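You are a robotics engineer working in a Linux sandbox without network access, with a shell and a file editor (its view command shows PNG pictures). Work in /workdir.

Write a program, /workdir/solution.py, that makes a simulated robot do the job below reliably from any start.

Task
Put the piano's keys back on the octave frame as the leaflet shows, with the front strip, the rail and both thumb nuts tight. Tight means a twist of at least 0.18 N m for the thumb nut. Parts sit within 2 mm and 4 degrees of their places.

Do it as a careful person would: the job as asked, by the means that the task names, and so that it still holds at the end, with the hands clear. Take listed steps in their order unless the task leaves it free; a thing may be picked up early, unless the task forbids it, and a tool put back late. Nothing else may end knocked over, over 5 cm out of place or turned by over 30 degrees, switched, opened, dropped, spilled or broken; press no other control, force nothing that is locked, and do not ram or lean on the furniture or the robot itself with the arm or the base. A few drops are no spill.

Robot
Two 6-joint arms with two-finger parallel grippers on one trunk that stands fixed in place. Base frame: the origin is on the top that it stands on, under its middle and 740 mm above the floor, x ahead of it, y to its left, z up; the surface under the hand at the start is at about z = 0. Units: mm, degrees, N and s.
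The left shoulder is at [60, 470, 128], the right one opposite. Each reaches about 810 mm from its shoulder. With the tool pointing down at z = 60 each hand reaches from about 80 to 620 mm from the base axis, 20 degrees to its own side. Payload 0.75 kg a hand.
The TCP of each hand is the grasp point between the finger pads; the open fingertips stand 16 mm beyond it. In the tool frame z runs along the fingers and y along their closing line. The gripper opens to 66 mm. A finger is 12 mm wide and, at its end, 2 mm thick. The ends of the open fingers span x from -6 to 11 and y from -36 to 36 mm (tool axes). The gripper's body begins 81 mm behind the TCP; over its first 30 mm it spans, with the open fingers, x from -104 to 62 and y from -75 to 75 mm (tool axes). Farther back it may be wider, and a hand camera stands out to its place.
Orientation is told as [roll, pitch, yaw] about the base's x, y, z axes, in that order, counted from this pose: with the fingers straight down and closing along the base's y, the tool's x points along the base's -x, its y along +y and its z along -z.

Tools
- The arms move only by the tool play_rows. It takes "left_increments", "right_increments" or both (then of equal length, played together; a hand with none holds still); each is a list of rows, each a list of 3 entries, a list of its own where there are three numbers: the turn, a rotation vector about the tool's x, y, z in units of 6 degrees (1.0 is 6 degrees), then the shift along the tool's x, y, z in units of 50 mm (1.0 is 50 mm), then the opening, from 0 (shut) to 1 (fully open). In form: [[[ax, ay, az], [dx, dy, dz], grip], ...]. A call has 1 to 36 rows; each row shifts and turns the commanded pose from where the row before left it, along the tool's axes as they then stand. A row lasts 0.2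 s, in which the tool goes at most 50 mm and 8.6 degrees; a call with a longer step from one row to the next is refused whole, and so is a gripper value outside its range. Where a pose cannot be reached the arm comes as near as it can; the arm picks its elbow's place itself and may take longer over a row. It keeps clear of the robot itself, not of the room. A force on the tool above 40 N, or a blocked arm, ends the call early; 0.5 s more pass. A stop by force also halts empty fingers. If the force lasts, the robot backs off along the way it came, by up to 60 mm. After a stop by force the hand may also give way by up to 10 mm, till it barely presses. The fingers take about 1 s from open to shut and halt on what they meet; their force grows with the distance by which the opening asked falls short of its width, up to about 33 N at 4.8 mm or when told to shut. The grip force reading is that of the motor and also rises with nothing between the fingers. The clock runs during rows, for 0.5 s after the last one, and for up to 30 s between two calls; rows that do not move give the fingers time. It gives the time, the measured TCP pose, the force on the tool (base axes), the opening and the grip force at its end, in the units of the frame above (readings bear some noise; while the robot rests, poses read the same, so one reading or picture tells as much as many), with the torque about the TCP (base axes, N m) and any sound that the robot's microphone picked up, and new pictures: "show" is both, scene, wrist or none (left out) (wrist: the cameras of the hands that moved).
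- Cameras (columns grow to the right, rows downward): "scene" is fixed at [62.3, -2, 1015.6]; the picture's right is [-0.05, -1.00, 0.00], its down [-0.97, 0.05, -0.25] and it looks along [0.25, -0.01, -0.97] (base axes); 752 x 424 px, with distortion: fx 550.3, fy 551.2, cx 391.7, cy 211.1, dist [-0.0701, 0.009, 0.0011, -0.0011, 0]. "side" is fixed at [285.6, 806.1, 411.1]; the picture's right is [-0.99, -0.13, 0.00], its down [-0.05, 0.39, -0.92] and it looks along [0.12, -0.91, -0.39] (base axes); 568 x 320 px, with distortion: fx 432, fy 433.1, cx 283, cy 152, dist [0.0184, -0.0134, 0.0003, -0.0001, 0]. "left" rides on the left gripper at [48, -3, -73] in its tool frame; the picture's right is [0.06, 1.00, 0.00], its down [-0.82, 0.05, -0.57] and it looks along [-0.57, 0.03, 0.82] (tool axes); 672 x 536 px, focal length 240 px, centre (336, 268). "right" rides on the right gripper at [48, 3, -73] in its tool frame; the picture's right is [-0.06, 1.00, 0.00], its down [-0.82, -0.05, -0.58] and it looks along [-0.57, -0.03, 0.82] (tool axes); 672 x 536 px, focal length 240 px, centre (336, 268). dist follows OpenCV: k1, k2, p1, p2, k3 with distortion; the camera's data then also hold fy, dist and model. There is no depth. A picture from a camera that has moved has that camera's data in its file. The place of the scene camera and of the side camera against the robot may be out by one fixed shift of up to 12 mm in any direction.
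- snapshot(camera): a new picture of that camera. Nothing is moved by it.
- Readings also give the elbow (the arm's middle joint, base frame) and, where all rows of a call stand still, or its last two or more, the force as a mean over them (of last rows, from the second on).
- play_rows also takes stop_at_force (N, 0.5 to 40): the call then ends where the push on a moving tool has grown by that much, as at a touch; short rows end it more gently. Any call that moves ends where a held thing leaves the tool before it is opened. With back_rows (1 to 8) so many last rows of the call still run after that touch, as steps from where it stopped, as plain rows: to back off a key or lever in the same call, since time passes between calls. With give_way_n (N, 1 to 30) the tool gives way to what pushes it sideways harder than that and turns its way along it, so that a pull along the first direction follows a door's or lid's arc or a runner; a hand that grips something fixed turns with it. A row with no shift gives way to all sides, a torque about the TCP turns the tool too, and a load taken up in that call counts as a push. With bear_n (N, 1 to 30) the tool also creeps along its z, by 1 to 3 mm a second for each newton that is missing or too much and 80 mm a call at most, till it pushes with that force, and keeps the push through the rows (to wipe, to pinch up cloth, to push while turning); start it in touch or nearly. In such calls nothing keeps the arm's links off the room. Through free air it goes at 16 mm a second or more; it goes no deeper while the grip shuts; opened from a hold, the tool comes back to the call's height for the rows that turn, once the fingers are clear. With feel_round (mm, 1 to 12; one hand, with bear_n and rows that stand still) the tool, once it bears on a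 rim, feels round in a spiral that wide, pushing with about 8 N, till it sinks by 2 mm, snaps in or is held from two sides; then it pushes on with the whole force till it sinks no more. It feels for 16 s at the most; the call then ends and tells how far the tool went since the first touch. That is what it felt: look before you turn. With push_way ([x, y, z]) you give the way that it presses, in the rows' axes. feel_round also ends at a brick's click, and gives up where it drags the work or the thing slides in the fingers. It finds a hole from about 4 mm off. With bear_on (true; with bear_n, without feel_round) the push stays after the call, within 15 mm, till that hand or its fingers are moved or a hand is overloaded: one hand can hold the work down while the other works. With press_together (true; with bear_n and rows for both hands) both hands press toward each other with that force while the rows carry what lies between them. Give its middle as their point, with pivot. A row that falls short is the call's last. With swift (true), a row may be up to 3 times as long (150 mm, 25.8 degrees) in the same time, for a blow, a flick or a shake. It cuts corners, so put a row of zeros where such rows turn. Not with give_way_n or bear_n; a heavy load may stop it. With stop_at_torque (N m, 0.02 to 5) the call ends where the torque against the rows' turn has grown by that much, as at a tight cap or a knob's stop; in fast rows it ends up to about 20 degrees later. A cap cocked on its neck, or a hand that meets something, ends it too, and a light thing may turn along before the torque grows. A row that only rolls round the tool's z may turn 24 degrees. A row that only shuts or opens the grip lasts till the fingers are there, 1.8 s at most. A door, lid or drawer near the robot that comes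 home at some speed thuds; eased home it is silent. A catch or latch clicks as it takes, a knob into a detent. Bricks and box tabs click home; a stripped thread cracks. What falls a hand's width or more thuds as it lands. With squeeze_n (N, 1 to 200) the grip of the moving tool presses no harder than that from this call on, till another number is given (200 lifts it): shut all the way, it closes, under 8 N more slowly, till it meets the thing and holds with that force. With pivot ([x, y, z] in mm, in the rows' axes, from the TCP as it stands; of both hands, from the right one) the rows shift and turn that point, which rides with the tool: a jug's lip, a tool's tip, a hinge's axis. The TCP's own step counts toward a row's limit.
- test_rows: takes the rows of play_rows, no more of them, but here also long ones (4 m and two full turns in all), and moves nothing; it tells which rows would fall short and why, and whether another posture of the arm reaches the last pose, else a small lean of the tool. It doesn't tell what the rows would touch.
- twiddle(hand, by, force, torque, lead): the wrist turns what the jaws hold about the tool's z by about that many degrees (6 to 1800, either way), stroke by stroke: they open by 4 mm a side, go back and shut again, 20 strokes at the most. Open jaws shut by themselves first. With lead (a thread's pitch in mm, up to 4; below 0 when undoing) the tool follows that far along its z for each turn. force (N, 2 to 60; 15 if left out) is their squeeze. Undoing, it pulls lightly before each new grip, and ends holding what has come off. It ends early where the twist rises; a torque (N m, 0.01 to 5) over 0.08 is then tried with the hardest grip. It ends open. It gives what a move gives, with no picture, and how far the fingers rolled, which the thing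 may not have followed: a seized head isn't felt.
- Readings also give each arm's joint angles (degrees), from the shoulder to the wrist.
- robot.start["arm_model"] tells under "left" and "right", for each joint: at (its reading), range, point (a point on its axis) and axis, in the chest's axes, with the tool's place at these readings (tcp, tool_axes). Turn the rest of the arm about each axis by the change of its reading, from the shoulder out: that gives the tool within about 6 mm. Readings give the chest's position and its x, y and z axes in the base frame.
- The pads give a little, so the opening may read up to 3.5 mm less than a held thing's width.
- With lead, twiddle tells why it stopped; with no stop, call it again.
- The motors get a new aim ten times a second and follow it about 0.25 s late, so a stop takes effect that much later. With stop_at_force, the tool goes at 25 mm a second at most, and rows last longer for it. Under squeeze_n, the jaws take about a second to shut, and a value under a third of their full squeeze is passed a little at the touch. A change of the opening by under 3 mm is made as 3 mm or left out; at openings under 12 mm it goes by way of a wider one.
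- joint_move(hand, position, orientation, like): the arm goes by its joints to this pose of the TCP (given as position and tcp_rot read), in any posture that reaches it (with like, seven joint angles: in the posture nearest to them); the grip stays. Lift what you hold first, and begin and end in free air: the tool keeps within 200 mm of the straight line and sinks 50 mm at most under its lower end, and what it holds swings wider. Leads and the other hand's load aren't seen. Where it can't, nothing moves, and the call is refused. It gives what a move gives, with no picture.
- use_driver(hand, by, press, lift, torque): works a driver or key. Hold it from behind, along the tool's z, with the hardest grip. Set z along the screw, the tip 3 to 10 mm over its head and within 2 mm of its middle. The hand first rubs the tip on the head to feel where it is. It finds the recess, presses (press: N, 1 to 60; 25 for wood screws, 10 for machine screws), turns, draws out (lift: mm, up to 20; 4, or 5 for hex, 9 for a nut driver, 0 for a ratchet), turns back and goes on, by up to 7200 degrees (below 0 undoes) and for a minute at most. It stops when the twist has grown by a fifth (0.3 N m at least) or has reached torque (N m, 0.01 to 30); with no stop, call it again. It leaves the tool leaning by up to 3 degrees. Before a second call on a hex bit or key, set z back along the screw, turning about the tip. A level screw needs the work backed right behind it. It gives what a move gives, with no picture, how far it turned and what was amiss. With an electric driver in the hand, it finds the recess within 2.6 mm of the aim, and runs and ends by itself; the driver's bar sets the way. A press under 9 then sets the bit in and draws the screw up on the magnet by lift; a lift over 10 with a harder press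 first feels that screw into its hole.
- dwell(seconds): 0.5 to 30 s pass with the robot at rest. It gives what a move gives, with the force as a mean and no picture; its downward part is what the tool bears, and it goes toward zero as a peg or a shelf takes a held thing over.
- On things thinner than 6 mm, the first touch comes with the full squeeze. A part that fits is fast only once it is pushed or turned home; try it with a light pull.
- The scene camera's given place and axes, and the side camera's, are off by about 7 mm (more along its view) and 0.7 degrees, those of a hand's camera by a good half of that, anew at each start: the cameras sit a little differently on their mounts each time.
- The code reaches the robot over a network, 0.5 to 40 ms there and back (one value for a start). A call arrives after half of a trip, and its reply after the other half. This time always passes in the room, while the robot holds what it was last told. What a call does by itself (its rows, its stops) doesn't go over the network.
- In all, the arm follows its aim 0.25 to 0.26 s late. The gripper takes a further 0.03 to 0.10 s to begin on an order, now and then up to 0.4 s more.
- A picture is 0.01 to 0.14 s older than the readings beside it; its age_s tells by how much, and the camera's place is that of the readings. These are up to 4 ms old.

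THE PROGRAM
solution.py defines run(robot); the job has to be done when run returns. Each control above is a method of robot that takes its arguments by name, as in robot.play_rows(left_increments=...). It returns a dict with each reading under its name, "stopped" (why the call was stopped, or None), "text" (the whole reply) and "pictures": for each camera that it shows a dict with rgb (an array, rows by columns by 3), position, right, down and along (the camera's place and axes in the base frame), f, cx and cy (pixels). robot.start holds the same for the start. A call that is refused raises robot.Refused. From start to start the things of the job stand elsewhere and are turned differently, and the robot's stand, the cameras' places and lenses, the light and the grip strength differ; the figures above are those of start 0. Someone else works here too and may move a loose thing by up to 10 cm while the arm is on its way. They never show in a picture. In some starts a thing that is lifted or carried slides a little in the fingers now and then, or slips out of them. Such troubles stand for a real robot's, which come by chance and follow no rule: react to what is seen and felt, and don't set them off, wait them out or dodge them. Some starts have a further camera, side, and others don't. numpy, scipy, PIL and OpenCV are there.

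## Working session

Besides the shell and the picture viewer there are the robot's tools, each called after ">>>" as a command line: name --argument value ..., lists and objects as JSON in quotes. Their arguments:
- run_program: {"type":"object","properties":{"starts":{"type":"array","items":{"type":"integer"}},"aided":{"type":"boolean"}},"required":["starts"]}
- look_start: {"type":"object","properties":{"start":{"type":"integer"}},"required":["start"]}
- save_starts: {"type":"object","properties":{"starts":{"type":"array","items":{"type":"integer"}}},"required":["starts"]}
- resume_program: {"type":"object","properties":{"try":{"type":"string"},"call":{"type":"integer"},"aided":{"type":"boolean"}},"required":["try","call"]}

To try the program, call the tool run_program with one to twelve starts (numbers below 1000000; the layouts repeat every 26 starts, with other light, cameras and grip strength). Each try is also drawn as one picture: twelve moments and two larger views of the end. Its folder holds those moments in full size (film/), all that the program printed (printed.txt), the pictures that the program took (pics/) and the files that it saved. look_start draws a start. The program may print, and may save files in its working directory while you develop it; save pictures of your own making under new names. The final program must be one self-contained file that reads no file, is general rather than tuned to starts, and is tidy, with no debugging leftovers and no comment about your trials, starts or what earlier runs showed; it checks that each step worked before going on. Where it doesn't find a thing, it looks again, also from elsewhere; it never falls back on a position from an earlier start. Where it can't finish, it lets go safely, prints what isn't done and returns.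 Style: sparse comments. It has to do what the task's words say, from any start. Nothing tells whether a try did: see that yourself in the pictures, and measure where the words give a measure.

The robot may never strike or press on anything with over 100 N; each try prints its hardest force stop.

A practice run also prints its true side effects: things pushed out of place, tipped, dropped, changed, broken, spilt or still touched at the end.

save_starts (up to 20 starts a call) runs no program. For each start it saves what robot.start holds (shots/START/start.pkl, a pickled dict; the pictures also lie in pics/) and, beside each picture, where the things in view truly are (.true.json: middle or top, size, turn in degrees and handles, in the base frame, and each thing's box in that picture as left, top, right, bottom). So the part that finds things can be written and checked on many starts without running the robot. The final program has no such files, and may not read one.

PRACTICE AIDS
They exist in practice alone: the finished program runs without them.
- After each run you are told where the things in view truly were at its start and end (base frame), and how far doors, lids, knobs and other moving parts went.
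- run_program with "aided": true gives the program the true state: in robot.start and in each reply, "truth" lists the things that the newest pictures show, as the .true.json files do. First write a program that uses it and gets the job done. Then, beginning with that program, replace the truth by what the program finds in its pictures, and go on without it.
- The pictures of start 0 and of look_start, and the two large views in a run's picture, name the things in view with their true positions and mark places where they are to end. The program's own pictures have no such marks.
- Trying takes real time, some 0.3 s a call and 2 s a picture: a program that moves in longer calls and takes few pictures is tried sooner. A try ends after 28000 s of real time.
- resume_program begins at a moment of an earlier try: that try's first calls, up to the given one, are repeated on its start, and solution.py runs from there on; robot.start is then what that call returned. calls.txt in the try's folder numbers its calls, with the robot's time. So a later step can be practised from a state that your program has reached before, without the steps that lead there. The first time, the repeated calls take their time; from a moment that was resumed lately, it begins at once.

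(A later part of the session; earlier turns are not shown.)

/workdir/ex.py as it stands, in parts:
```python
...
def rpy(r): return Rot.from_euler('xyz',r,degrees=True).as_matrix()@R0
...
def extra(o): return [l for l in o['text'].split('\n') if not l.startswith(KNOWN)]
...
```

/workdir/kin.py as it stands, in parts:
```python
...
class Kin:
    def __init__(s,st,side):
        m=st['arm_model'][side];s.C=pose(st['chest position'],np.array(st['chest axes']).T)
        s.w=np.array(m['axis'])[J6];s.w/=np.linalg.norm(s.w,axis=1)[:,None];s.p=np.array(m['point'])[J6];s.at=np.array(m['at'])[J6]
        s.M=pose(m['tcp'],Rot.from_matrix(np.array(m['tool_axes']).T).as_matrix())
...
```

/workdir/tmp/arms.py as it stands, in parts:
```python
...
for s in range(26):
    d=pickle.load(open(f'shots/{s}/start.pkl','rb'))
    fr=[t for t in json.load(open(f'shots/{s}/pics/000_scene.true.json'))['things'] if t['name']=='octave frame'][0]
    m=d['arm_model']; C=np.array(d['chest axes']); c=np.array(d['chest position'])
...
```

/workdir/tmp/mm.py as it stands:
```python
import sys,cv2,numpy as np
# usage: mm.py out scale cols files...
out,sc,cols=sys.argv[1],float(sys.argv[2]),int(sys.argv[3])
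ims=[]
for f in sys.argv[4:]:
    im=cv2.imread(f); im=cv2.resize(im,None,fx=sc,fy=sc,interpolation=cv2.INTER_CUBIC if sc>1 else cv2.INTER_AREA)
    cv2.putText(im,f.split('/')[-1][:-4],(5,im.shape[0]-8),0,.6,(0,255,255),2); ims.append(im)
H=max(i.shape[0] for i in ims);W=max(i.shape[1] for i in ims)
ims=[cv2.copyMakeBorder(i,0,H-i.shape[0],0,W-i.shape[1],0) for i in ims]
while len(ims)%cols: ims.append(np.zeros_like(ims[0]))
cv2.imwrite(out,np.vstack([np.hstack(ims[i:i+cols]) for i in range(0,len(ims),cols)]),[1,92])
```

```bash
cd /workdir; cut -c1-260 runs/010_start3/printed.txt
```

```text
right cmd [300. -50. 130.] [0. 0. 0.] got [300.4, -50.7, 136.0] [0.5, -0.4, 0.2] F [0.4, 0.9, 2.4] 66.0 None 3.5 [] []
[60.27 26.38 71.36  0.04 82.28 60.2 ] [60.23 25.65 71.39 -0.06 82.35 59.97]
dwell 4.5 [0. 0. 0. 0. 0. 0.] [-0.03 -0.68 -0.02 -0.15  0.15 -0.21] [300.4, -50.8, 135.8] [0.4, -0.4, 0.2] [-0.05, 0.07, 0.06]
dwell 5.5 [0. 0. 0. 0. 0. 0.] [-0.06 -0.66  0.01 -0.06  0.15 -0.25] [300.3, -50.9, 135.5] [0.4, -0.3, 0.2] [-0.05, 0.04, 0.07]
dwell 6.6 [0. 0. 0. 0. 0. 0.] [-0.07 -0.73  0.1  -0.06  0.13 -0.26] [300.2, -51.2, 135.6] [0.4, -0.3, 0.2] [-0.03, 0.06, 0.06]
dwell 7.6 [0. 0. 0. 0. 0. 0.] [-0.05 -0.68  0.06 -0.11  0.21 -0.24] [300.2, -51.3, 135.4] [0.3, -0.3, 0.2] [-0.05, 0.09, 0.05]
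dwell 8.6 [0. 0. 0. 0. 0. 0.] [-0.04 -0.68  0.11 -0.11  0.17 -0.23] [300.1, -51.3, 135.2] [0.3, -0.3, 0.2] [-0.03, 0.04, 0.08]
dwell 9.6 [0. 0. 0. 0. 0. 0.] [-0.05 -0.69  0.2  -0.11  0.08 -0.23] [300.1, -51.4, 134.8] [0.3, -0.3, 0.2] [-0.06, 0.06, 0.06]
dwell 10.6 [0. 0. 0. 0. 0. 0.] [-0.04 -0.7   0.24 -0.11  0.04 -0.22] [300.0, -51.4, 134.6] [0.3, -0.3, 0.2] [0.01, 0.0, 0.08]
dwell 11.7 [0. 0. 0. 0. 0. 0.] [-0.02 -0.63  0.15 -0.16  0.15 -0.2 ] [300.0, -51.4, 134.5] [0.2, -0.3, 0.2] [0.01, 0.03, 0.11]
dwell 12.7 [0. 0. 0. 0. 0. 0.] [-0.02 -0.62  0.18 -0.16  0.12 -0.2 ] [300.0, -51.4, 134.3] [0.2, -0.3, 0.2] [0.02, 0.0, 0.12]
dwell 13.7 [0. 0. 0. 0. 0. 0.] [-0.   -0.58  0.14 -0.16  0.12 -0.18] [300.0, -51.2, 134.2] [0.2, -0.3, 0.2] [-0.02, 0.05, 0.04]
still 14.4 [0. 0. 0. 0. 0. 0.] [-0.   -0.58  0.15 -0.16  0.1  -0.18] [300.0, -51.2, 134.1] [0.2, -0.3, 0.2] [0.03, 0.04, 0.06]
still 15.2 [0. 0. 0. 0. 0. 0.] [-0.   -0.58  0.17 -0.16  0.09 -0.18] [300.0, -51.2, 134.0] [0.2, -0.3, 0.2] [-0.03, 0.03, 0.07]
still 15.9 [0. 0. 0. 0. 0. 0.] [-0.   -0.57  0.18 -0.16  0.07 -0.18] [300.0, -51.2, 133.9] [0.2, -0.3, 0.2] [0.03, 0.06, 0.08]
still 16.6 [0. 0. 0. 0. 0. 0.] [-0.04 -0.54  0.12 -0.07  0.14 -0.23] [300.0, -51.2, 133.9] [0.2, -0.2, 0.2] [-0.02, 0.05, 0.08]
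still 17.3 [0. 0. 0. 0. 0. 0.] [-0.03 -0.54  0.15 -0.07  0.12 -0.22] [299.9, -51.2, 133.8] [0.2, -0.2, 0.2] [-0.01, 0.03, 0.08]
still 18.1 [0. 0. 0. 0. 0. 0.] [-0.03 -0.54  0.17 -0.07  0.1  -0.22] [299.9, -51.2, 133.7] [0.2, -0.2, 0.2] [0.0, 0.07, 0.06]
still 18.8 [0. 0. 0. 0. 0. 0.] [-0.01 -0.55  0.2  -0.12  0.16 -0.19] [299.7, -51.5, 133.6] [0.1, -0.2, 0.2] [0.01, 0.03, 0.1]
still 19.5 [0. 0. 0. 0. 0. 0.] [-0.01 -0.55  0.22 -0.12  0.15 -0.19] [299.7, -51.5, 133.5] [0.1, -0.2, 0.2] [0.0, 0.02, 0.09]
still 20.2 [0. 0. 0. 0. 0. 0.] [-0.01 -0.55  0.22 -0.12  0.15 -0.19] [299.7, -51.5, 133.5] [0.1, -0.2, 0.2] [0.03, 0.04, 0.06]
still 21.0 [0. 0. 0. 0. 0. 0.] [ 0.   -0.56  0.25 -0.12  0.12 -0.18] [299.6, -51.5, 133.4] [0.1, -0.2, 0.2] [0.0, 0.05, 0.06]
still 21.7 [0. 0. 0. 0. 0. 0.] [ 0.   -0.55  0.26 -0.12  0.1  -0.18] [299.6, -51.5, 133.3] [0.1, -0.2, 0.2] [-0.02, 0.03, 0.06]
still 22.4 [0. 0. 0. 0. 0. 0.] [ 0.   -0.55  0.26 -0.12  0.1  -0.18] [299.6, -51.5, 133.3] [0.1, -0.2, 0.2] [0.04, 0.01, 0.07]
still5 23.9 [0. 0. 0. 0. 0. 0.] [ 0.   -0.55  0.29 -0.12  0.07 -0.18] [299.6, -51.5, 133.1] [0.1, -0.2, 0.2] [0.06, 0.03, 0.04]
still5 25.5 [0. 0. 0. 0. 0. 0.] [ 0.01 -0.5   0.25 -0.12  0.06 -0.18] [299.7, -51.3, 132.9] [0.1, -0.2, 0.2] [0.03, 0.02, 0.07]
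still5 27.0 [0. 0. 0. 0. 0. 0.] [ 0.01 -0.49  0.26 -0.12  0.05 -0.18] [299.7, -51.3, 132.8] [0.1, -0.2, 0.2] [0.0, 0.03, 0.03]
still5 28.5 [0. 0. 0. 0. 0. 0.] [ 0.03 -0.42  0.17 -0.17  0.16 -0.15] [299.7, -51.3, 132.7] [0.0, -0.2, 0.2] [0.03, -0.01, 0.05]
still5 30.1 [0. 0. 0. 0. 0. 0.] [ 0.03 -0.4   0.17 -0.17  0.13 -0.14] [299.7, -51.2, 132.5] [0.0, -0.2, 0.2] [0.04, 0.04, 0.04]
still5 31.6 [0. 0. 0. 0. 0. 0.] [ 0.04 -0.41  0.2  -0.17  0.11 -0.13] [299.6, -51.2, 132.4] [0.0, -0.2, 0.2] [0.04, 0.02, 0.04]
still5 33.1 [0. 0. 0. 0. 0. 0.] [ 0.05 -0.46  0.31 -0.18  0.05 -0.13] [299.4, -51.4, 132.3] [0.0, -0.2, 0.2] [0.03, -0.01, 0.07]
still5 34.6 [0. 0. 0. 0. 0. 0.] [ 0.05 -0.46  0.33 -0.18  0.04 -0.13] [299.4, -51.4, 132.2] [0.0, -0.2, 0.2] [-0.03, -0.01, 0.04]
other 35.4 [0. 0. 0. 0. 0. 0.] [ 0.05 -0.46  0.33 -0.18  0.04 -0.13] [299.4, -51.4, 132.2] [0.0, -0.2, 0.2] [0.02, 0.0, 0.04]
other 36.1 [0. 0. 0. 0. 0. 0.] [ 0.05 -0.46  0.34 -0.18  0.02 -0.13] [299.4, -51.4, 132.1] [0.0, -0.2, 0.2] [0.03, 0.03, 0.07]
other 36.8 [0. 0. 0. 0. 0. 0.] [ 0.05 -0.46  0.34 -0.18  0.02 -0.13] [299.4, -51.4, 132.1] [0.0, -0.2, 0.2] [-0.02, 0.01, 0.04]
other 37.5 [0. 0. 0. 0. 0. 0.] [ 0.05 -0.46  0.34 -0.18  0.02 -0.13] [299.4, -51.4, 132.1] [0.0, -0.2, 0.2] [-0.03, 0.05, 0.03]
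other 38.3 [0. 0. 0. 0. 0. 0.] [ 0.05 -0.46  0.35 -0.18  0.   -0.13] [299.4, -51.4, 132.0] [0.0, -0.2, 0.2] [0.0, 0.01, 0.04]
other 39.0 [0. 0. 0. 0. 0. 0.] [ 0.06 -0.47  0.37 -0.18 -0.01 -0.12] [299.3, -51.4, 132.0] [0.0, -0.2, 0.2] [0.0, 0.0, 0.02]
other 39.7 [0. 0. 0. 0. 0. 0.] [ 0.06 -0.46  0.39 -0.18 -0.02 -0.11] [299.3, -51.4, 131.9] [0.0, -0.2, 0.2] [-0.02, 0.01, 0.05]
other 40.4 [0. 0. 0. 0. 0. 0.] [ 0.06 -0.46  0.39 -0.18 -0.02 -0.11] [299.3, -51.4, 131.9] [0.0, -0.2, 0.2] [0.01, 0.03, 0.08]
tiny 41.2 [0. 0. 0. 0. 0. 0.] [ 0.06 -0.46  0.39 -0.18 -0.02 -0.12] [299.3, -51.4, 131.9] [0.0, -0.2, 0.2] [0.0, -0.03, 0.03]
tiny 41.9 [0. 0. 0. 0. 0. 0.] [ 0.06 -0.46  0.4  -0.18 -0.04 -0.12] [299.3, -51.4, 131.8] [0.0, -0.2, 0.2] [0.02, 0.01, 0.03]
tiny 42.6 [0. 0. 0. 0. 0. 0.] [ 0.08 -0.4   0.29 -0.23  0.08 -0.09] [299.3, -51.4, 131.8] [-0.1, -0.2, 0.2] [0.05, 0.01, 0.04]
tiny 43.3 [0. 0. 0. 0. 0. 0.] [ 0.08 -0.4   0.29 -0.23  0.08 -0.09] [299.3, -51.4, 131.8] [-0.1, -0.2, 0.2] [0.06, 0.01, 0.07]
tiny 44.1 [0.01 0.   0.   0.   0.   0.01] [ 0.08 -0.35  0.24 -0.23  0.08 -0.09] [299.4, -51.2, 131.6] [-0.1, -0.2, 0.2] [0.0, 0.02, 0.09]
tiny 44.8 [0.01 0.01 0.01 0.01 0.01 0.01] [ 0.08 -0.35  0.24 -0.23  0.08 -0.09] [299.4, -51.2, 131.6] [-0.1, -0.2, 0.2] [0.02, -0.01, 0.04]
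tiny 45.5 [0.01 0.01 0.01 0.01 0.01 0.01] [ 0.08 -0.35  0.24 -0.23  0.07 -0.09] [299.4, -51.2, 131.6] [-0.1, -0.2, 0.2] [0.04, -0.01, 0.04]
tiny 46.2 [0.01 0.01 0.01 0.01 0.01 0.01] [ 0.08 -0.35  0.25 -0.23  0.06 -0.09] [299.4, -51.2, 131.5] [-0.1, -0.2, 0.2] [0.0, 0.03, 0.04]
tiny 47.0 [0.01 0.01 0.01 0.01 0.01 0.01] [ 0.07 -0.35  0.25 -0.23  0.05 -0.1 ] [299.4, -51.2, 131.5] [-0.1, -0.2, 0.2] [-0.01, 0.02, 0.05]
tiny 47.7 [0.01 0.01 0.01 0.01 0.01 0.01] [ 0.04 -0.31  0.19 -0.15  0.13 -0.14] [299.4, -51.2, 131.5] [-0.1, -0.1, 0.2] [-0.02, -0.02, 0.05]
tiny 48.4 [0.01 0.01 0.01 0.01 0.01 0.01] [ 0.04 -0.31  0.21 -0.15  0.11 -0.14] [299.4, -51.2, 131.4] [-0.1, -0.1, 0.2] [0.0, 0.03, 0.04]
tiny 49.1 [0.01 0.01 0.01 0.01 0.01 0.01] [ 0.05 -0.32  0.22 -0.15  0.1  -0.14] [299.3, -51.2, 131.4] [-0.1, -0.1, 0.2] [0.02, -0.01, 0.05]
dwell 50.2 [0. 0. 0. 0. 0. 0.] [ 0.06 -0.31  0.23 -0.14  0.11 -0.12] [299.3, -51.2, 131.4] [-0.1, -0.1, 0.2] [0.02, 0.05, 0.05]
dwell 51.2 [0. 0. 0. 0. 0. 0.] [ 0.06 -0.31  0.25 -0.14  0.1  -0.12] [299.3, -51.2, 131.3] [-0.1, -0.1, 0.2] [0.01, -0.01, 0.06]
dwell 52.2 [0. 0. 0. 0. 0. 0.] [ 0.06 -0.31  0.25 -0.14  0.1  -0.12] [299.3, -51.2, 131.3] [-0.1, -0.1, 0.2] [0.0, 0.01, 0.02]
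dwell 53.2 [0. 0. 0. 0. 0. 0.] [ 0.06 -0.31  0.25 -0.14  0.1  -0.12] [299.3, -51.2, 131.3] [-0.1, -0.1, 0.2] [0.0, 0.02, 0.05]
dwell 54.2 [0. 0. 0. 0. 0. 0.] [ 0.06 -0.29  0.23 -0.14  0.09 -0.12] [299.3, -51.1, 131.2] [-0.1, -0.1, 0.2] [0.01, 0.04, 0.06]
dwell 55.3 [0. 0. 0. 0. 0. 0.] [ 0.06 -0.29  0.23 -0.14  0.09 -0.12] [299.3, -51.1, 131.2] [-0.1, -0.1, 0.2] [0.0, 0.0, 0.09]
dwell 56.3 [0. 0. 0. 0. 0. 0.] [ 0.06 -0.29  0.23 -0.14  0.09 -0.02] [299.3, -51.1, 131.2] [-0.1, -0.1, 0.1] [0.04, 0.01, 0.04]
dwell 57.3 [0. 0. 0. 0. 0. 0.] [ 0.06 -0.28  0.25 -0.14  0.07 -0.02] [299.3, -51.1, 131.1] [-0.1, -0.1, 0.1] [0.01, -0.01, 0.01]
down 58.0 [-0. -0.  0. -0.  0. -0.] [ 0.06 -0.28  0.25 -0.14  0.07 -0.02] [299.3, -51.1, 131.1] [-0.1, -0.1, 0.1] [-0.01, 0.01, 0.03]
down 58.8 [ 0.    0.04  0.22  0.   -0.26 -0.  ] [ 0.06 -0.33  0.03 -0.14  0.33 -0.02] [299.3, -51.1, 131.1] [-0.1, -0.1, 0.1] [-0.03, 0.04, 0.06]
down 59.5 [ 0.    0.09  0.43  0.   -0.52 -0.  ] [ 0.07 -0.45 -0.12 -0.16  0.25 -0.01] [299.8, -50.3, 131.4] [0.2, -0.3, 0.1] [-0.05, 0.02, 0.02]
down 60.2 [ 0.    0.14  0.65  0.   -0.78 -0.  ] [ 0.1  -0.28 -0.43 -0.2   0.25  0.03] [300.3, -49.1, 130.1] [0.3, -0.4, 0.1] [-0.07, 0.04, 0.06]
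down 60.9 [ 0.    0.19  0.86  0.   -1.04 -0.  ] [ 0.09 -0.36 -0.56 -0.19  0.23  0.01] [300.7, -48.6, 129.9] [0.5, -0.5, 0.1] [-0.03, 0.04, 0.05]
down 61.6 [ 0.    0.24  1.06  0.   -1.3  -0.  ] [ 0.09 -0.26 -0.63 -0.24  0.3   0.02] [300.9, -48.6, 128.0] [0.4, -0.5, 0.1] [-0.06, 0.04, 0.01]
down 62.4 [ 0.    0.29  1.27  0.   -1.56 -0.  ] [ 0.11 -0.34 -0.64 -0.24  0.39  0.05] [300.6, -48.7, 127.2] [0.4, -0.5, 0.1] [-0.03, 0.03, 0.04]
down 63.1 [ 0.    0.34  1.48  0.   -1.81 -0.  ] [ 0.08 -0.28 -0.86 -0.15  0.59 -0.  ] [300.7, -48.5, 126.3] [0.4, -0.4, 0.1] [-0.06, 0.07, 0.02]
down 63.8 [ 0.    0.39  1.68  0.   -2.07 -0.  ] [ 0.08 -0.32 -0.71 -0.15  0.49 -0.  ] [300.6, -48.7, 124.4] [0.4, -0.4, 0.1] [-0.03, 0.02, 0.01]
down 64.6 [ 0.    0.45  1.88  0.   -2.33 -0.  ] [ 0.08 -0.14 -0.97 -0.2   0.65  0.01] [301.0, -48.3, 122.7] [0.3, -0.4, 0.1] [-0.04, 0.01, 0.02]
down 65.3 [ 0.    0.5   2.08  0.   -2.58 -0.  ] [ 0.08 -0.23 -0.56 -0.15  0.24  0.  ] [300.7, -48.5, 119.8] [0.4, -0.4, 0.1] [-0.09, 0.03, -0.01]
down 66.0 [ 0.    0.56  2.28  0.   -2.84 -0.  ] [ 0.07 -0.26 -0.55 -0.15  0.26 -0.  ] [300.7, -48.6, 118.5] [0.4, -0.4, 0.1] [-0.06, 0.03, 0.01]
down 66.8 [ 0.    0.62  2.47  0.   -3.09 -0.  ] [ 0.1  -0.17 -0.72 -0.24  0.3   0.04] [301.1, -48.1, 117.2] [0.4, -0.5, 0.1] [-0.06, 0.06, -0.01]
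down 67.5 [ 0.    0.68  2.66  0.   -3.34 -0.  ] [ 0.09 -0.23 -0.56 -0.24  0.19  0.03] [301.0, -48.4, 115.3] [0.4, -0.5, 0.1] [-0.09, 0.03, 0.0]
down 68.2 [ 0.    0.74  2.86  0.   -3.6  -0.  ] [ 0.06 -0.23 -0.67 -0.15  0.36 -0.01] [300.9, -48.4, 114.4] [0.4, -0.4, 0.1] [-0.03, 0.03, 0.02]
down 68.9 [ 0.    0.8   3.04  0.   -3.85 -0.  ] [ 0.05 -0.32 -0.54 -0.15  0.32 -0.02] [300.8, -48.8, 113.0] [0.4, -0.4, 0.1] [-0.05, 0.03, 0.04]
down 69.7 [ 0.    0.87  3.23  0.   -4.1  -0.  ] [ 0.07 -0.29 -0.58 -0.2   0.41  0.01] [300.7, -48.9, 111.4] [0.3, -0.4, 0.1] [-0.05, 0.05, 0.01]
down 70.4 [ 0.    0.93  3.42  0.   -4.35 -0.  ] [ 0.05 -0.19 -0.88 -0.15  0.52 -0.02] [301.2, -48.1, 110.6] [0.4, -0.4, 0.1] [-0.08, 0.07, 0.01]
down 71.1 [ 0.   1.   3.6  0.  -4.6 -0. ] [ 0.05 -0.24 -0.88 -0.15  0.57 -0.02] [301.1, -48.2, 109.5] [0.4, -0.4, 0.1] [-0.06, 0.05, -0.01]
down 71.9 [ 0.    1.07  3.78  0.   -4.85 -0.  ] [ 0.06 -0.31 -0.6  -0.15  0.37 -0.01] [300.8, -48.6, 107.2] [0.4, -0.4, 0.1] [-0.04, 0.02, 0.04]
down 72.6 [ 0.    1.14  3.96  0.   -5.1  -0.  ] [ 0.06 -0.34 -0.74 -0.19  0.4  -0.  ] [301.2, -48.2, 106.7] [0.5, -0.5, 0.1] [-0.05, 0.04, 0.04]
down 73.3 [ 0.    1.21  4.14  0.   -5.35 -0.  ] [ 0.06 -0.16 -0.91 -0.2   0.61  0.01] [301.2, -48.2, 104.5] [0.3, -0.4, 0.1] [-0.08, 0.03, 0.03]
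down 74.0 [ 0.    1.28  4.32  0.   -5.59 -0.  ] [ 0.06 -0.15 -0.84 -0.15  0.45 -0.01] [301.2, -47.9, 102.6] [0.4, -0.4, 0.1] [-0.05, 0.06, 0.05]
down 74.8 [ 0.    1.35  4.49  0.   -5.84 -0.  ] [ 0.08 -0.21 -0.73 -0.2   0.48  0.03] [300.9, -48.4, 101.0] [0.3, -0.4, 0.1] [-0.08, 0.03, 0.02]
up 76.1 [ 0.   -0.26 -1.5  -0.    1.76  0.  ] [ 0.04  0.81  0.82 -0.18 -0.12 -0.04] [298.8, -52.6, 128.9] [-1.4, 0.6, 0.1] [0.04, -0.02, -0.06]
dn1 77.8 [ 0.    0.5   2.08  0.   -2.58 -0.  ] [ 0.03  0.05 -0.59 -0.13  0.35 -0.04] [300.8, -48.9, 117.6] [0.1, -0.2, 0.1] [-0.09, 0.04, 0.05]
dn2 79.4 [ 0.    0.82  3.11  0.   -3.93 -0.  ] [ 0.09 -0.21 -0.81 -0.24  0.42  0.03] [301.2, -48.1, 112.9] [0.4, -0.5, 0.1] [-0.06, 0.02, 0.01]
up 80.7 [ 0.   -0.26 -1.5  -0.    1.76  0.  ] [ 0.05  0.9   0.79 -0.18 -0.17 -0.04] [298.9, -52.3, 128.4] [-1.4, 0.6, 0.1] [0.07, -0.04, -0.01]
dn1 82.4 [ 0.    0.5   2.08  0.   -2.58 -0.  ] [ 0.05  0.18 -1.18 -0.2   0.54 -0.01] [301.8, -47.3, 119.6] [0.3, -0.4, 0.1] [-0.1, 0.04, -0.01]
dn2 84.0 [ 0.    0.82  3.11  0.   -3.93 -0.  ] [ 0.06 -0.15 -0.71 -0.2   0.4  -0.01] [301.1, -48.5, 111.9] [0.3, -0.4, 0.1] [-0.07, 0.04, -0.04]
up 85.3 [ 0.   -0.26 -1.5  -0.    1.76  0.  ] [ 0.06  0.93  0.43 -0.21  0.01 -0.03] [299.4, -51.6, 129.9] [-1.3, 0.5, 0.1] [0.04, -0.03, 0.01]
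dn1 87.0 [ 0.    0.5   2.08  0.   -2.58 -0.  ] [ 0.07  0.19 -0.78 -0.21  0.35  0.01] [301.2, -48.2, 117.4] [0.1, -0.3, 0.1] [-0.05, 0.06, 0.02]
dn2 88.6 [ 0.    0.82  3.11  0.   -3.93 -0.  ] [ 0.04 -0.07 -0.72 -0.16  0.47 -0.03] [301.0, -48.7, 111.3] [0.2, -0.3, 0.1] [-0.09, 0.01, -0.02]
up 89.9 [ 0.   -0.26 -1.5  -0.    1.76  0.  ] [ 0.06  0.89  0.2  -0.2   0.07 -0.02] [299.7, -50.9, 131.5] [-1.1, 0.4, 0.1] [0.06, -0.04, 0.06]
dn1 91.6 [ 0.    0.5   2.08  0.   -2.58 -0.  ] [ 0.03  0.17 -0.49 -0.18  0.22 -0.04] [301.0, -49.0, 116.1] [0.0, -0.2, 0.1] [-0.03, 0.03, 0.03]
dn2 93.2 [ 0.    0.82  3.11  0.   -3.93 -0.  ] [ 0.07 -0.17 -0.64 -0.24  0.21  0.01] [301.3, -48.2, 111.7] [0.4, -0.5, 0.1] [-0.04, 0.08, 0.02]
up 94.5 [ 0.   -0.26 -1.5  -0.    1.76  0.  ] [ 0.02  1.04  0.31 -0.16 -0.06 -0.07] [299.9, -51.0, 129.6] [-1.2, 0.5, 0.1] [0.07, -0.04, 0.0]
dn1 96.2 [ 0.    0.5   2.08  0.   -2.58 -0.  ] [ 0.02  0.31 -0.95 -0.18  0.54 -0.05] [301.5, -48.3, 117.3] [0.0, -0.2, 0.1] [-0.1, 0.02, 0.02]
dn2 97.8 [ 0.    0.82  3.11  0.   -3.93 -0.  ] [ 0.01 -0.02 -1.   -0.2   0.56 -0.05] [301.8, -48.1, 112.3] [0.3, -0.4, 0.1] [-0.04, 0.09, -0.01]
up 99.1 [ 0.   -0.26 -1.5  -0.    1.76  0.  ] [ 0.01  1.2   0.35 -0.17 -0.03  0.02] [299.9, -51.3, 128.1] [-1.4, 0.6, 0.0] [0.02, -0.03, 0.03]
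dn1 100.8 [ 0.    0.5   2.08  0.   -2.58 -0.  ] [ 0.    0.42 -0.67 -0.14  0.29 -0.07] [301.3, -48.6, 114.9] [-0.1, -0.1, 0.1] [-0.07, 0.03, 0.0]
dn2 102.3 [ 0.    0.82  3.11  0.   -3.93 -0.  ] [ 0.05  0.03 -0.52 -0.21  0.25 -0.01] [301.0, -48.9, 109.4] [0.1, -0.3, 0.1] [-0.03, 0.03, 0.0]
up 103.7 [ 0.   -0.26 -1.5  -0.    1.76  0.  ] [-0.01  1.18  0.3  -0.17  0.03  0.  ] [300.0, -51.4, 128.5] [-1.4, 0.6, 0.0] [0.03, -0.03, -0.04]
dn1 105.4 [ 0.    0.5   2.08  0.   -2.58 -0.  ] [ 0.02  0.32 -0.88 -0.16  0.23 -0.05] [301.8, -47.6, 116.8] [0.2, -0.3, 0.1] [-0.04, 0.05, -0.02]
dn2 107.0 [ 0.    0.82  3.11  0.   -3.93 -0.  ] [ 0.01 -0.03 -0.87 -0.2   0.44 -0.05] [301.7, -48.2, 111.7] [0.3, -0.4, 0.1] [-0.08, 0.02, 0.0]
up 108.3 [ 0.   -0.26 -1.5  -0.    1.76  0.  ] [-0.01  0.71  1.09 -0.17 -0.29  0.  ] [298.9, -53.3, 128.4] [-1.4, 0.6, 0.0] [0.06, -0.03, 0.05]
dn1 110.0 [ 0.    0.5   2.08  0.   -2.58 -0.  ] [ 0.03 -0.07 -0.71 -0.2   0.33 -0.04] [301.4, -48.5, 119.3] [0.3, -0.4, 0.1] [-0.03, 0.06, 0.07]
dn2 111.5 [ 0.    0.82  3.11  0.   -3.93 -0.  ] [ 0.03 -0.01 -0.83 -0.15  0.3  -0.05] [301.6, -47.8, 111.4] [0.4, -0.4, 0.1] [-0.07, 0.08, 0.01]
right cmd [200. -60. 125.] [0. 0. 0.] got [201.8, -57.3, 118.3] [-0.7, -0.1, 0.1] F [3.4, 7.6, 0.1] 66.0 None 113.3 [] []
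90 130 every row is in reach
90 110 every row is in reach
90 100 every row is in reach
90 90 right hand would fall short: row 3 (row 3: the arm would meet the robot's body; short by 14.0 mm and 0.0 degrees; no clear posture reaches the last pose from here; it does with the tool turned by [-21.0, 21.0, 0.0] degrees about the base axes)
90 80 right hand would fall short: row 3 (row 3: the arm would meet the robot's body; short by 37.0 mm and 0.0 degrees; no clear posture reaches the last pose from here)
90 70 right hand would fall short: row 3 (row 3: the arm would meet the robot's body; short by 65.0 mm and 0.0 degrees; no clear posture reaches the last pose from here)
-90 130 every row is in reach
-90 110 every row is in reach
-90 100 every row is in reach
-90 90 right hand would fall short: row 2, 3 (row 2: joint 6 at its end (1 is at the shoulder); short by 8.0 mm and 0.0 degrees; no clear posture reaches the last pose from here; it does with the tool turned by [0.0, 30.0, 1.0] degrees about the base axes)
-90 80 right hand would fall short: row 2, 3 (row 2: joint 6 at its end (1 is at the shoulder); short by 18.0 mm and 0.0 degrees; no clear posture reaches the last pose from here)
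-90 70 right hand would fall short: row 2, 3 (row 2: joint 6 at its end (1 is at the shoulder); short by 26.0 mm and 1.0 degrees; no clear posture reaches the last pose from here)
right cmd [ 110. -250.   60.] [0. 0. 0.] got [114.5, -247.9, 58.9] [0.2, -0.6, 0.0] F [1.9, 3.8, -0.1] 66.0 None 116.0 [] []
right cmd [ 110. -250.   60.] [0. 0. 0.] got [114.4, -248.0, 58.8] [0.1, -0.6, 0.0] F [1.5, 3.5, -0.9] 66.0 None 117.1 [] []
right cmd [ 110. -250.   60.] [0. 0. 0.] got [114.0, -248.2, 58.5] [0.4, -0.5, -0.1] F [2.6, 4.1, -0.4] 53.1 None 118.5 [] []
right cmd [ 110. -250.   60.] [0. 0. 0.] got [113.9, -248.9, 58.7] [0.2, -0.5, 0.0] F [1.2, 1.6, -0.8] 39.9 None 120.0 [] []
right cmd [ 110. -250.   60.] [0. 0. 0.] got [113.7, -249.4, 58.7] [0.0, -0.5, -0.1] F [1.4, 0.4, -0.3] 30.0 None 121.4 [] []
right cmd [ 110. -250.   60.] [0. 0. 0.] got [113.8, -248.0, 59.2] [0.5, -0.8, -0.1] F [1.2, 4.6, -0.3] 20.1 None 122.7 [] []
right cmd [ 110. -250.   60.] [0. 0. 0.] got [113.9, -248.2, 59.2] [0.5, -0.8, 0.0] F [1.3, 1.0, 0.0] 12.0 None 124.1 [] []
right cmd [ 110. -250.   60.] [0. 0. 0.] got [113.6, -248.2, 59.1] [0.4, -0.9, 0.0] F [1.7, 2.3, 0.0] 0.0 None 125.4 [] []
```

```bash
cd /workdir; ls runs/010_start3/pics | grep png | tr '\n' ' '; python tmp/mm.py tmp/a.jpg 1.1 2 $(ls runs/010_start3/pics/1*_right.png | sed -n '1p;3p;5p;6p')
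```

```text
000_left.png 000_right.png 000_scene.png 000_side.png 144_right.png 147_right.png 149_right.png 151_right.png 153_right.png 155_right.png 158_right.png 
```

View /workdir/tmp/a.jpg

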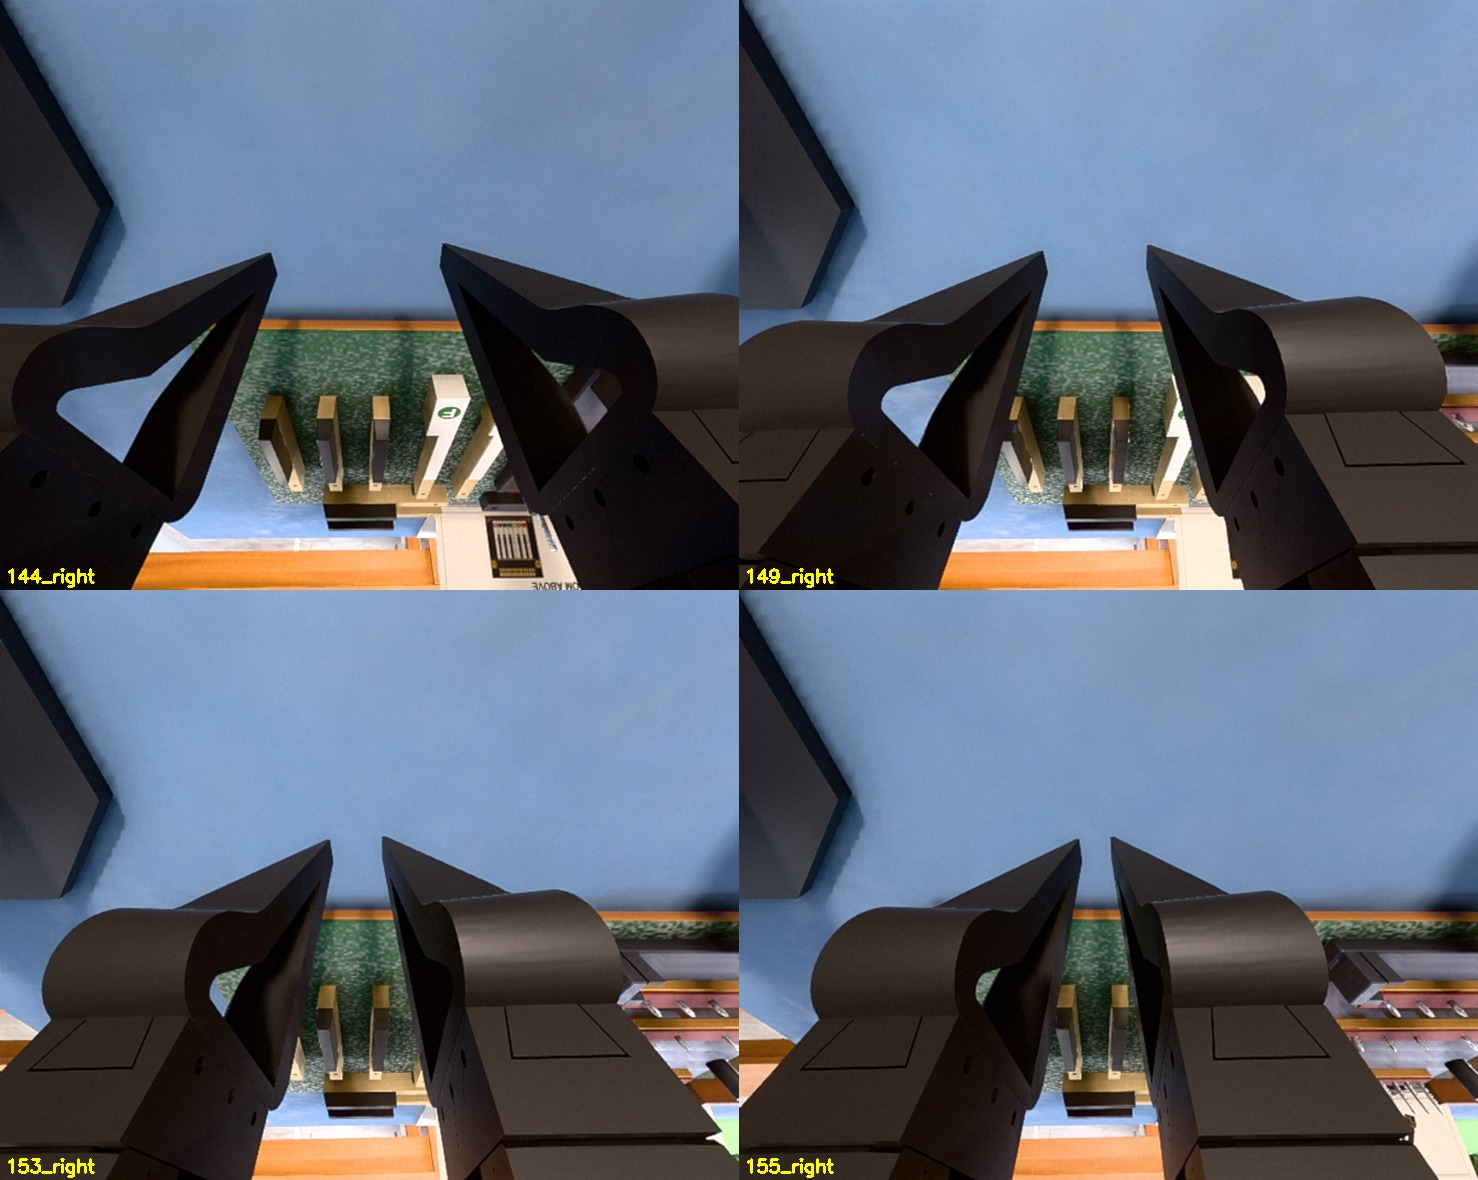

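```bash
cd /workdir; cat > tmp/m2.py <<'E'
import cv2,numpy as np
ims=[]
for s in range(26):
    im=cv2.imread(f'shots/{s}/pics/000_{"left" if s%2 else "right"}.png')[:400];im=cv2.resize(im,None,fx=.6,fy=.6,interpolation=cv2.INTER_AREA);cv2.putText(im,str(s),(5,230),0,.7,(0,255,255),2);ims.append(im)
ims+=[ims[0]*0]*2
cv2.imwrite('tmp/a.jpg',np.vstack([np.hstack(ims[i:i+4]) for i in range(0,28,4)]),[1,90])
import json,collections,pickle
S=collections.defaultdict(set)
for s in range(26):
    for t in json.load(open(f'shots/{s}/pics/000_scene.true.json'))['things']: S[t['name']].add((tuple(t['size']),tuple(t['foot_top_z'])))
    st=pickle.load(open(f'shots/{s}/start.pkl','rb'));print(s,st['left_position'],st['right_position'],st['chest position'],round(st['pictures']['left']['f'],1),round(st['pictures']['right']['f'],1),st['pictures']['left']['rgb'].shape)
for k,v in S.items(): print(k,v)
E
python tmp/m2.py
```

```text
0 [346.9, 63.0, 224.4] [337.5, -246.0, 248.7] [0.0, -0.1, 128.1] 240.4 240.4 (536, 672, 3)
1 [340.2, 93.8, 224.9] [309.6, -168.9, 226.2] [0.0, -0.1, 128.3] 240.4 240.4 (536, 672, 3)
2 [343.7, 77.9, 225.0] [296.2, -193.6, 283.5] [-0.1, -0.1, 127.9] 240.4 240.4 (536, 672, 3)
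3 [330.2, 125.1, 226.2] [330.6, -119.7, 225.1] [0.1, -0.1, 127.8] 240.4 240.4 (536, 672, 3)
4 [326.4, 134.0, 225.4] [324.0, -137.9, 226.0] [0.0, -0.2, 128.0] 240.4 240.4 (536, 672, 3)
5 [318.4, 153.0, 226.0] [306.1, -176.5, 267.5] [-0.1, 0.1, 127.8] 240.4 240.4 (536, 672, 3)
6 [337.6, 101.1, 225.1] [318.0, -152.0, 256.2] [-0.0, 0.2, 127.9] 240.4 240.4 (536, 672, 3)
7 [317.2, 155.1, 226.0] [338.9, -93.2, 225.0] [-0.2, 0.1, 128.0] 240.4 240.4 (536, 672, 3)
8 [347.0, 64.8, 224.5] [292.2, -199.6, 308.2] [0.1, -0.1, 128.1] 240.4 240.4 (536, 672, 3)
9 [336.9, 105.1, 225.3] [319.9, -146.5, 225.7] [-0.2, -0.0, 128.2] 240.4 240.4 (536, 672, 3)
10 [372.7, 326.9, 280.1] [284.7, -35.8, 245.6] [0.0, 0.1, 128.0] 240.4 240.4 (536, 672, 3)
11 [340.5, 90.0, 224.9] [292.9, -198.5, 311.6] [0.1, 0.0, 127.9] 240.4 240.4 (536, 672, 3)
12 [329.7, 125.3, 225.2] [268.9, -105.0, 278.1] [0.2, -0.0, 128.1] 240.4 240.4 (536, 672, 3)
13 [364.1, 205.8, 226.0] [276.9, -76.7, 265.1] [0.1, 0.0, 127.9] 240.4 240.4 (536, 672, 3)
14 [327.0, 133.0, 225.5] [323.5, -139.7, 225.6] [0.1, -0.0, 128.1] 240.4 240.4 (536, 672, 3)
15 [326.3, 135.8, 225.7] [315.8, -157.2, 225.8] [-0.0, 0.2, 127.9] 240.4 240.4 (536, 672, 3)
16 [288.9, 205.8, 304.8] [343.1, -75.1, 224.3] [-0.1, -0.1, 128.1] 240.4 240.4 (536, 672, 3)
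17 [325.4, 137.1, 225.6] [304.4, -180.0, 289.7] [0.1, -0.1, 128.1] 240.4 240.4 (536, 672, 3)
18 [340.3, 91.5, 225.6] [381.9, -251.3, 227.0] [0.2, -0.1, 127.8] 240.4 240.4 (536, 672, 3)
19 [276.5, 221.7, 300.7] [347.9, -47.3, 224.3] [-0.1, 0.1, 128.0] 240.4 240.4 (536, 672, 3)
20 [324.7, 138.5, 225.7] [363.6, -203.3, 226.3] [-0.1, -0.1, 128.0] 240.4 240.4 (536, 672, 3)
21 [279.9, 70.6, 271.3] [320.1, -148.1, 268.2] [-0.2, 0.1, 127.9] 240.4 240.4 (536, 672, 3)
22 [325.6, 137.6, 266.6] [315.1, -158.1, 226.5] [-0.1, -0.1, 128.1] 240.4 240.4 (536, 672, 3)
23 [322.0, 145.2, 226.1] [297.1, -190.0, 253.4] [-0.2, -0.2, 127.9] 240.4 240.4 (536, 672, 3)
24 [318.3, 154.0, 226.1] [317.3, -153.5, 225.9] [0.0, -0.0, 128.2] 240.4 240.4 (536, 672, 3)
25 [330.6, 124.7, 225.7] [322.9, -142.6, 257.1] [-0.0, -0.3, 128.1] 240.4 240.4 (536, 672, 3)
octave frame {((236.0, 228.0, 71.0), (12.0, 83.0))}
red-dot key {((22.0, 200.0, 20.0), (12.0, 32.0))}
black piano key {((12.0, 148.0, 32.0), (12.0, 44.0))}
orange-dot key {((22.0, 200.0, 20.0), (12.0, 32.0))}
yellow-dot key {((22.0, 200.0, 20.0), (12.0, 32.0))}
green-dot key {((22.0, 200.0, 20.0), (12.0, 32.0))}
blue-dot key {((22.0, 200.0, 20.0), (12.0, 32.0))}
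purple-dot key {((22.0, 200.0, 20.0), (12.0, 32.0))}
pink-dot key {((23.0, 200.0, 20.0), (12.0, 32.0))}
front strip {((212.0, 12.0, 26.0), (12.0, 38.0))}
key rail {((232.0, 28.0, 14.0), (12.0, 26.0))}
thumb nut {((28.0, 28.0, 18.0), (12.0, 30.0))}
```

View /workdir/tmp/a.jpg

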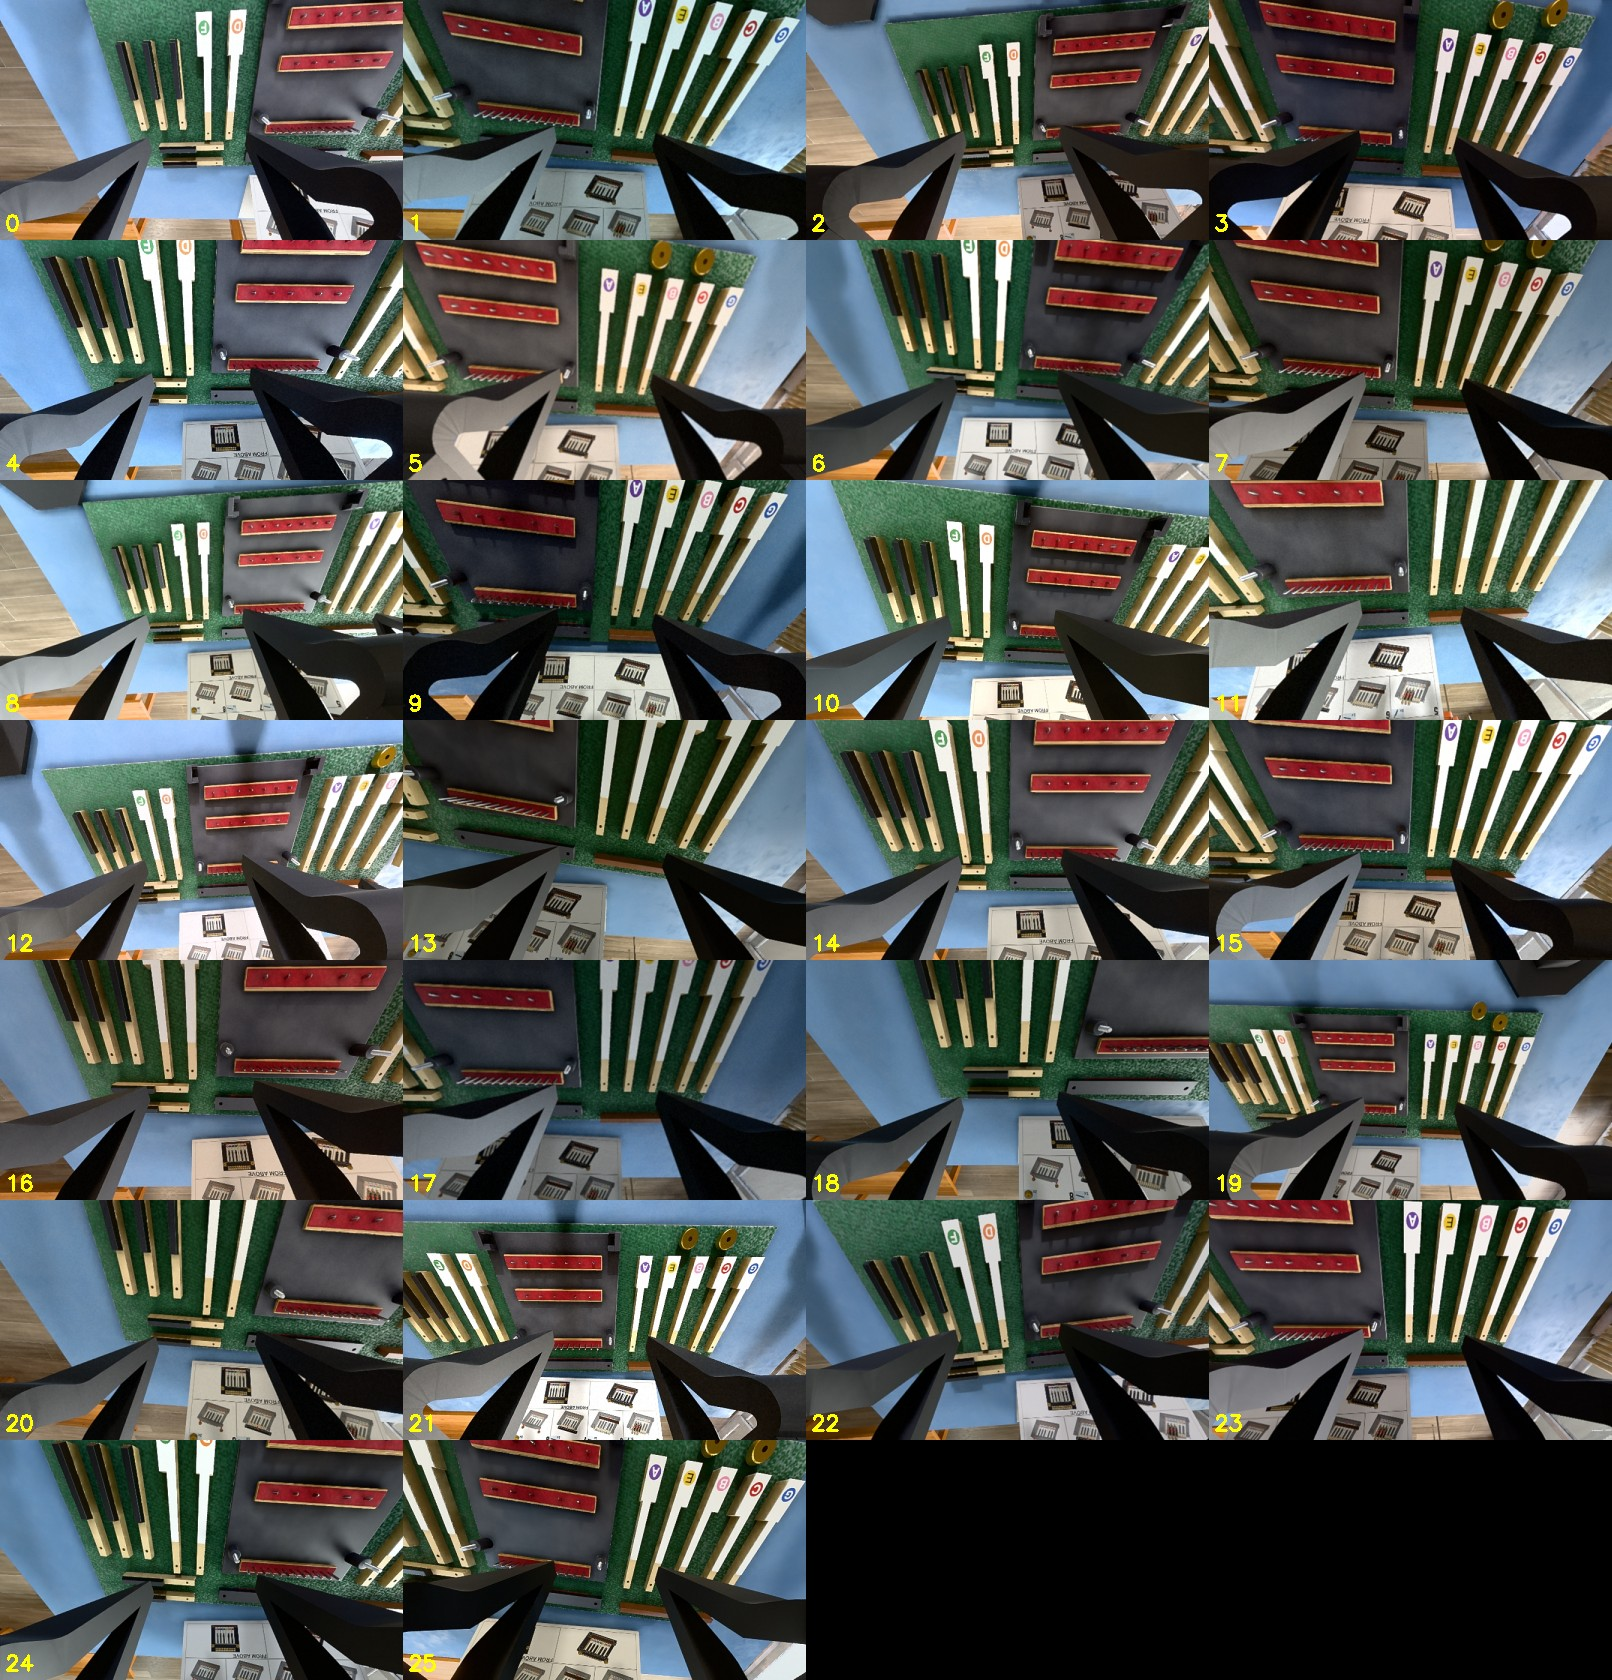

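```bash
cd /workdir
cat runs/010_start3/pics/144_right.json; echo; cat > solution.py <<'E'
import sys; sys.path.insert(0,'/workdir')
from ex import *
def run(robot):
    out=[];S=('left','right');cur={s:(np.array(robot.start[s+'_position']),rpy(robot.start[s+'_tcp_rot'])) for s in S}
    def both(p,r,g=1,n=10):
        kw={}
        for s,m in zip(S,(1,-1)):
            p0,R=cur[s];p1=np.array(p)*[1,m,1];R1=rpy(np.array(r)*[m,1,m]);rv=Rot.from_matrix(R.T@R1).as_rotvec();rows=[]
            for i in range(n): rows.append([list(np.degrees(rv/n)/6),list(R.T@(p1-p0)/n/50),g]);R=R@Rot.from_rotvec(rv/n).as_matrix()
            kw[s+'_increments']=rows+[[[0,0,0],[0,0,0],g]];cur[s]=(p1,R1)
        o=robot.play_rows(show='wrist',**kw);out.append(o);print(o['t'],o['stopped'],extra(o))
    both([70,230,150],[0,25,0])
    both([70,230,150],[0,25,0],g=.2,n=4)
    both([200,240,250],[0,0,0],n=7)
    both([300,130,300],[0,0,0],n=6)
    both([350,260,290],[0,-12,0],n=6)
    pickle.dump((robot.start,out),open('log.pkl','wb'))
E
```

```text
{"position": [67.0, -246.3, 131.7], "right": [0.0589, 0.9982, 0.0034], "down": [0.8111, -0.0498, 0.5827], "along": [0.5818, -0.0316, -0.8127], "f": 240.4, "cx": 336.0, "cy": 268.0, "age_s": 0.028}
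```

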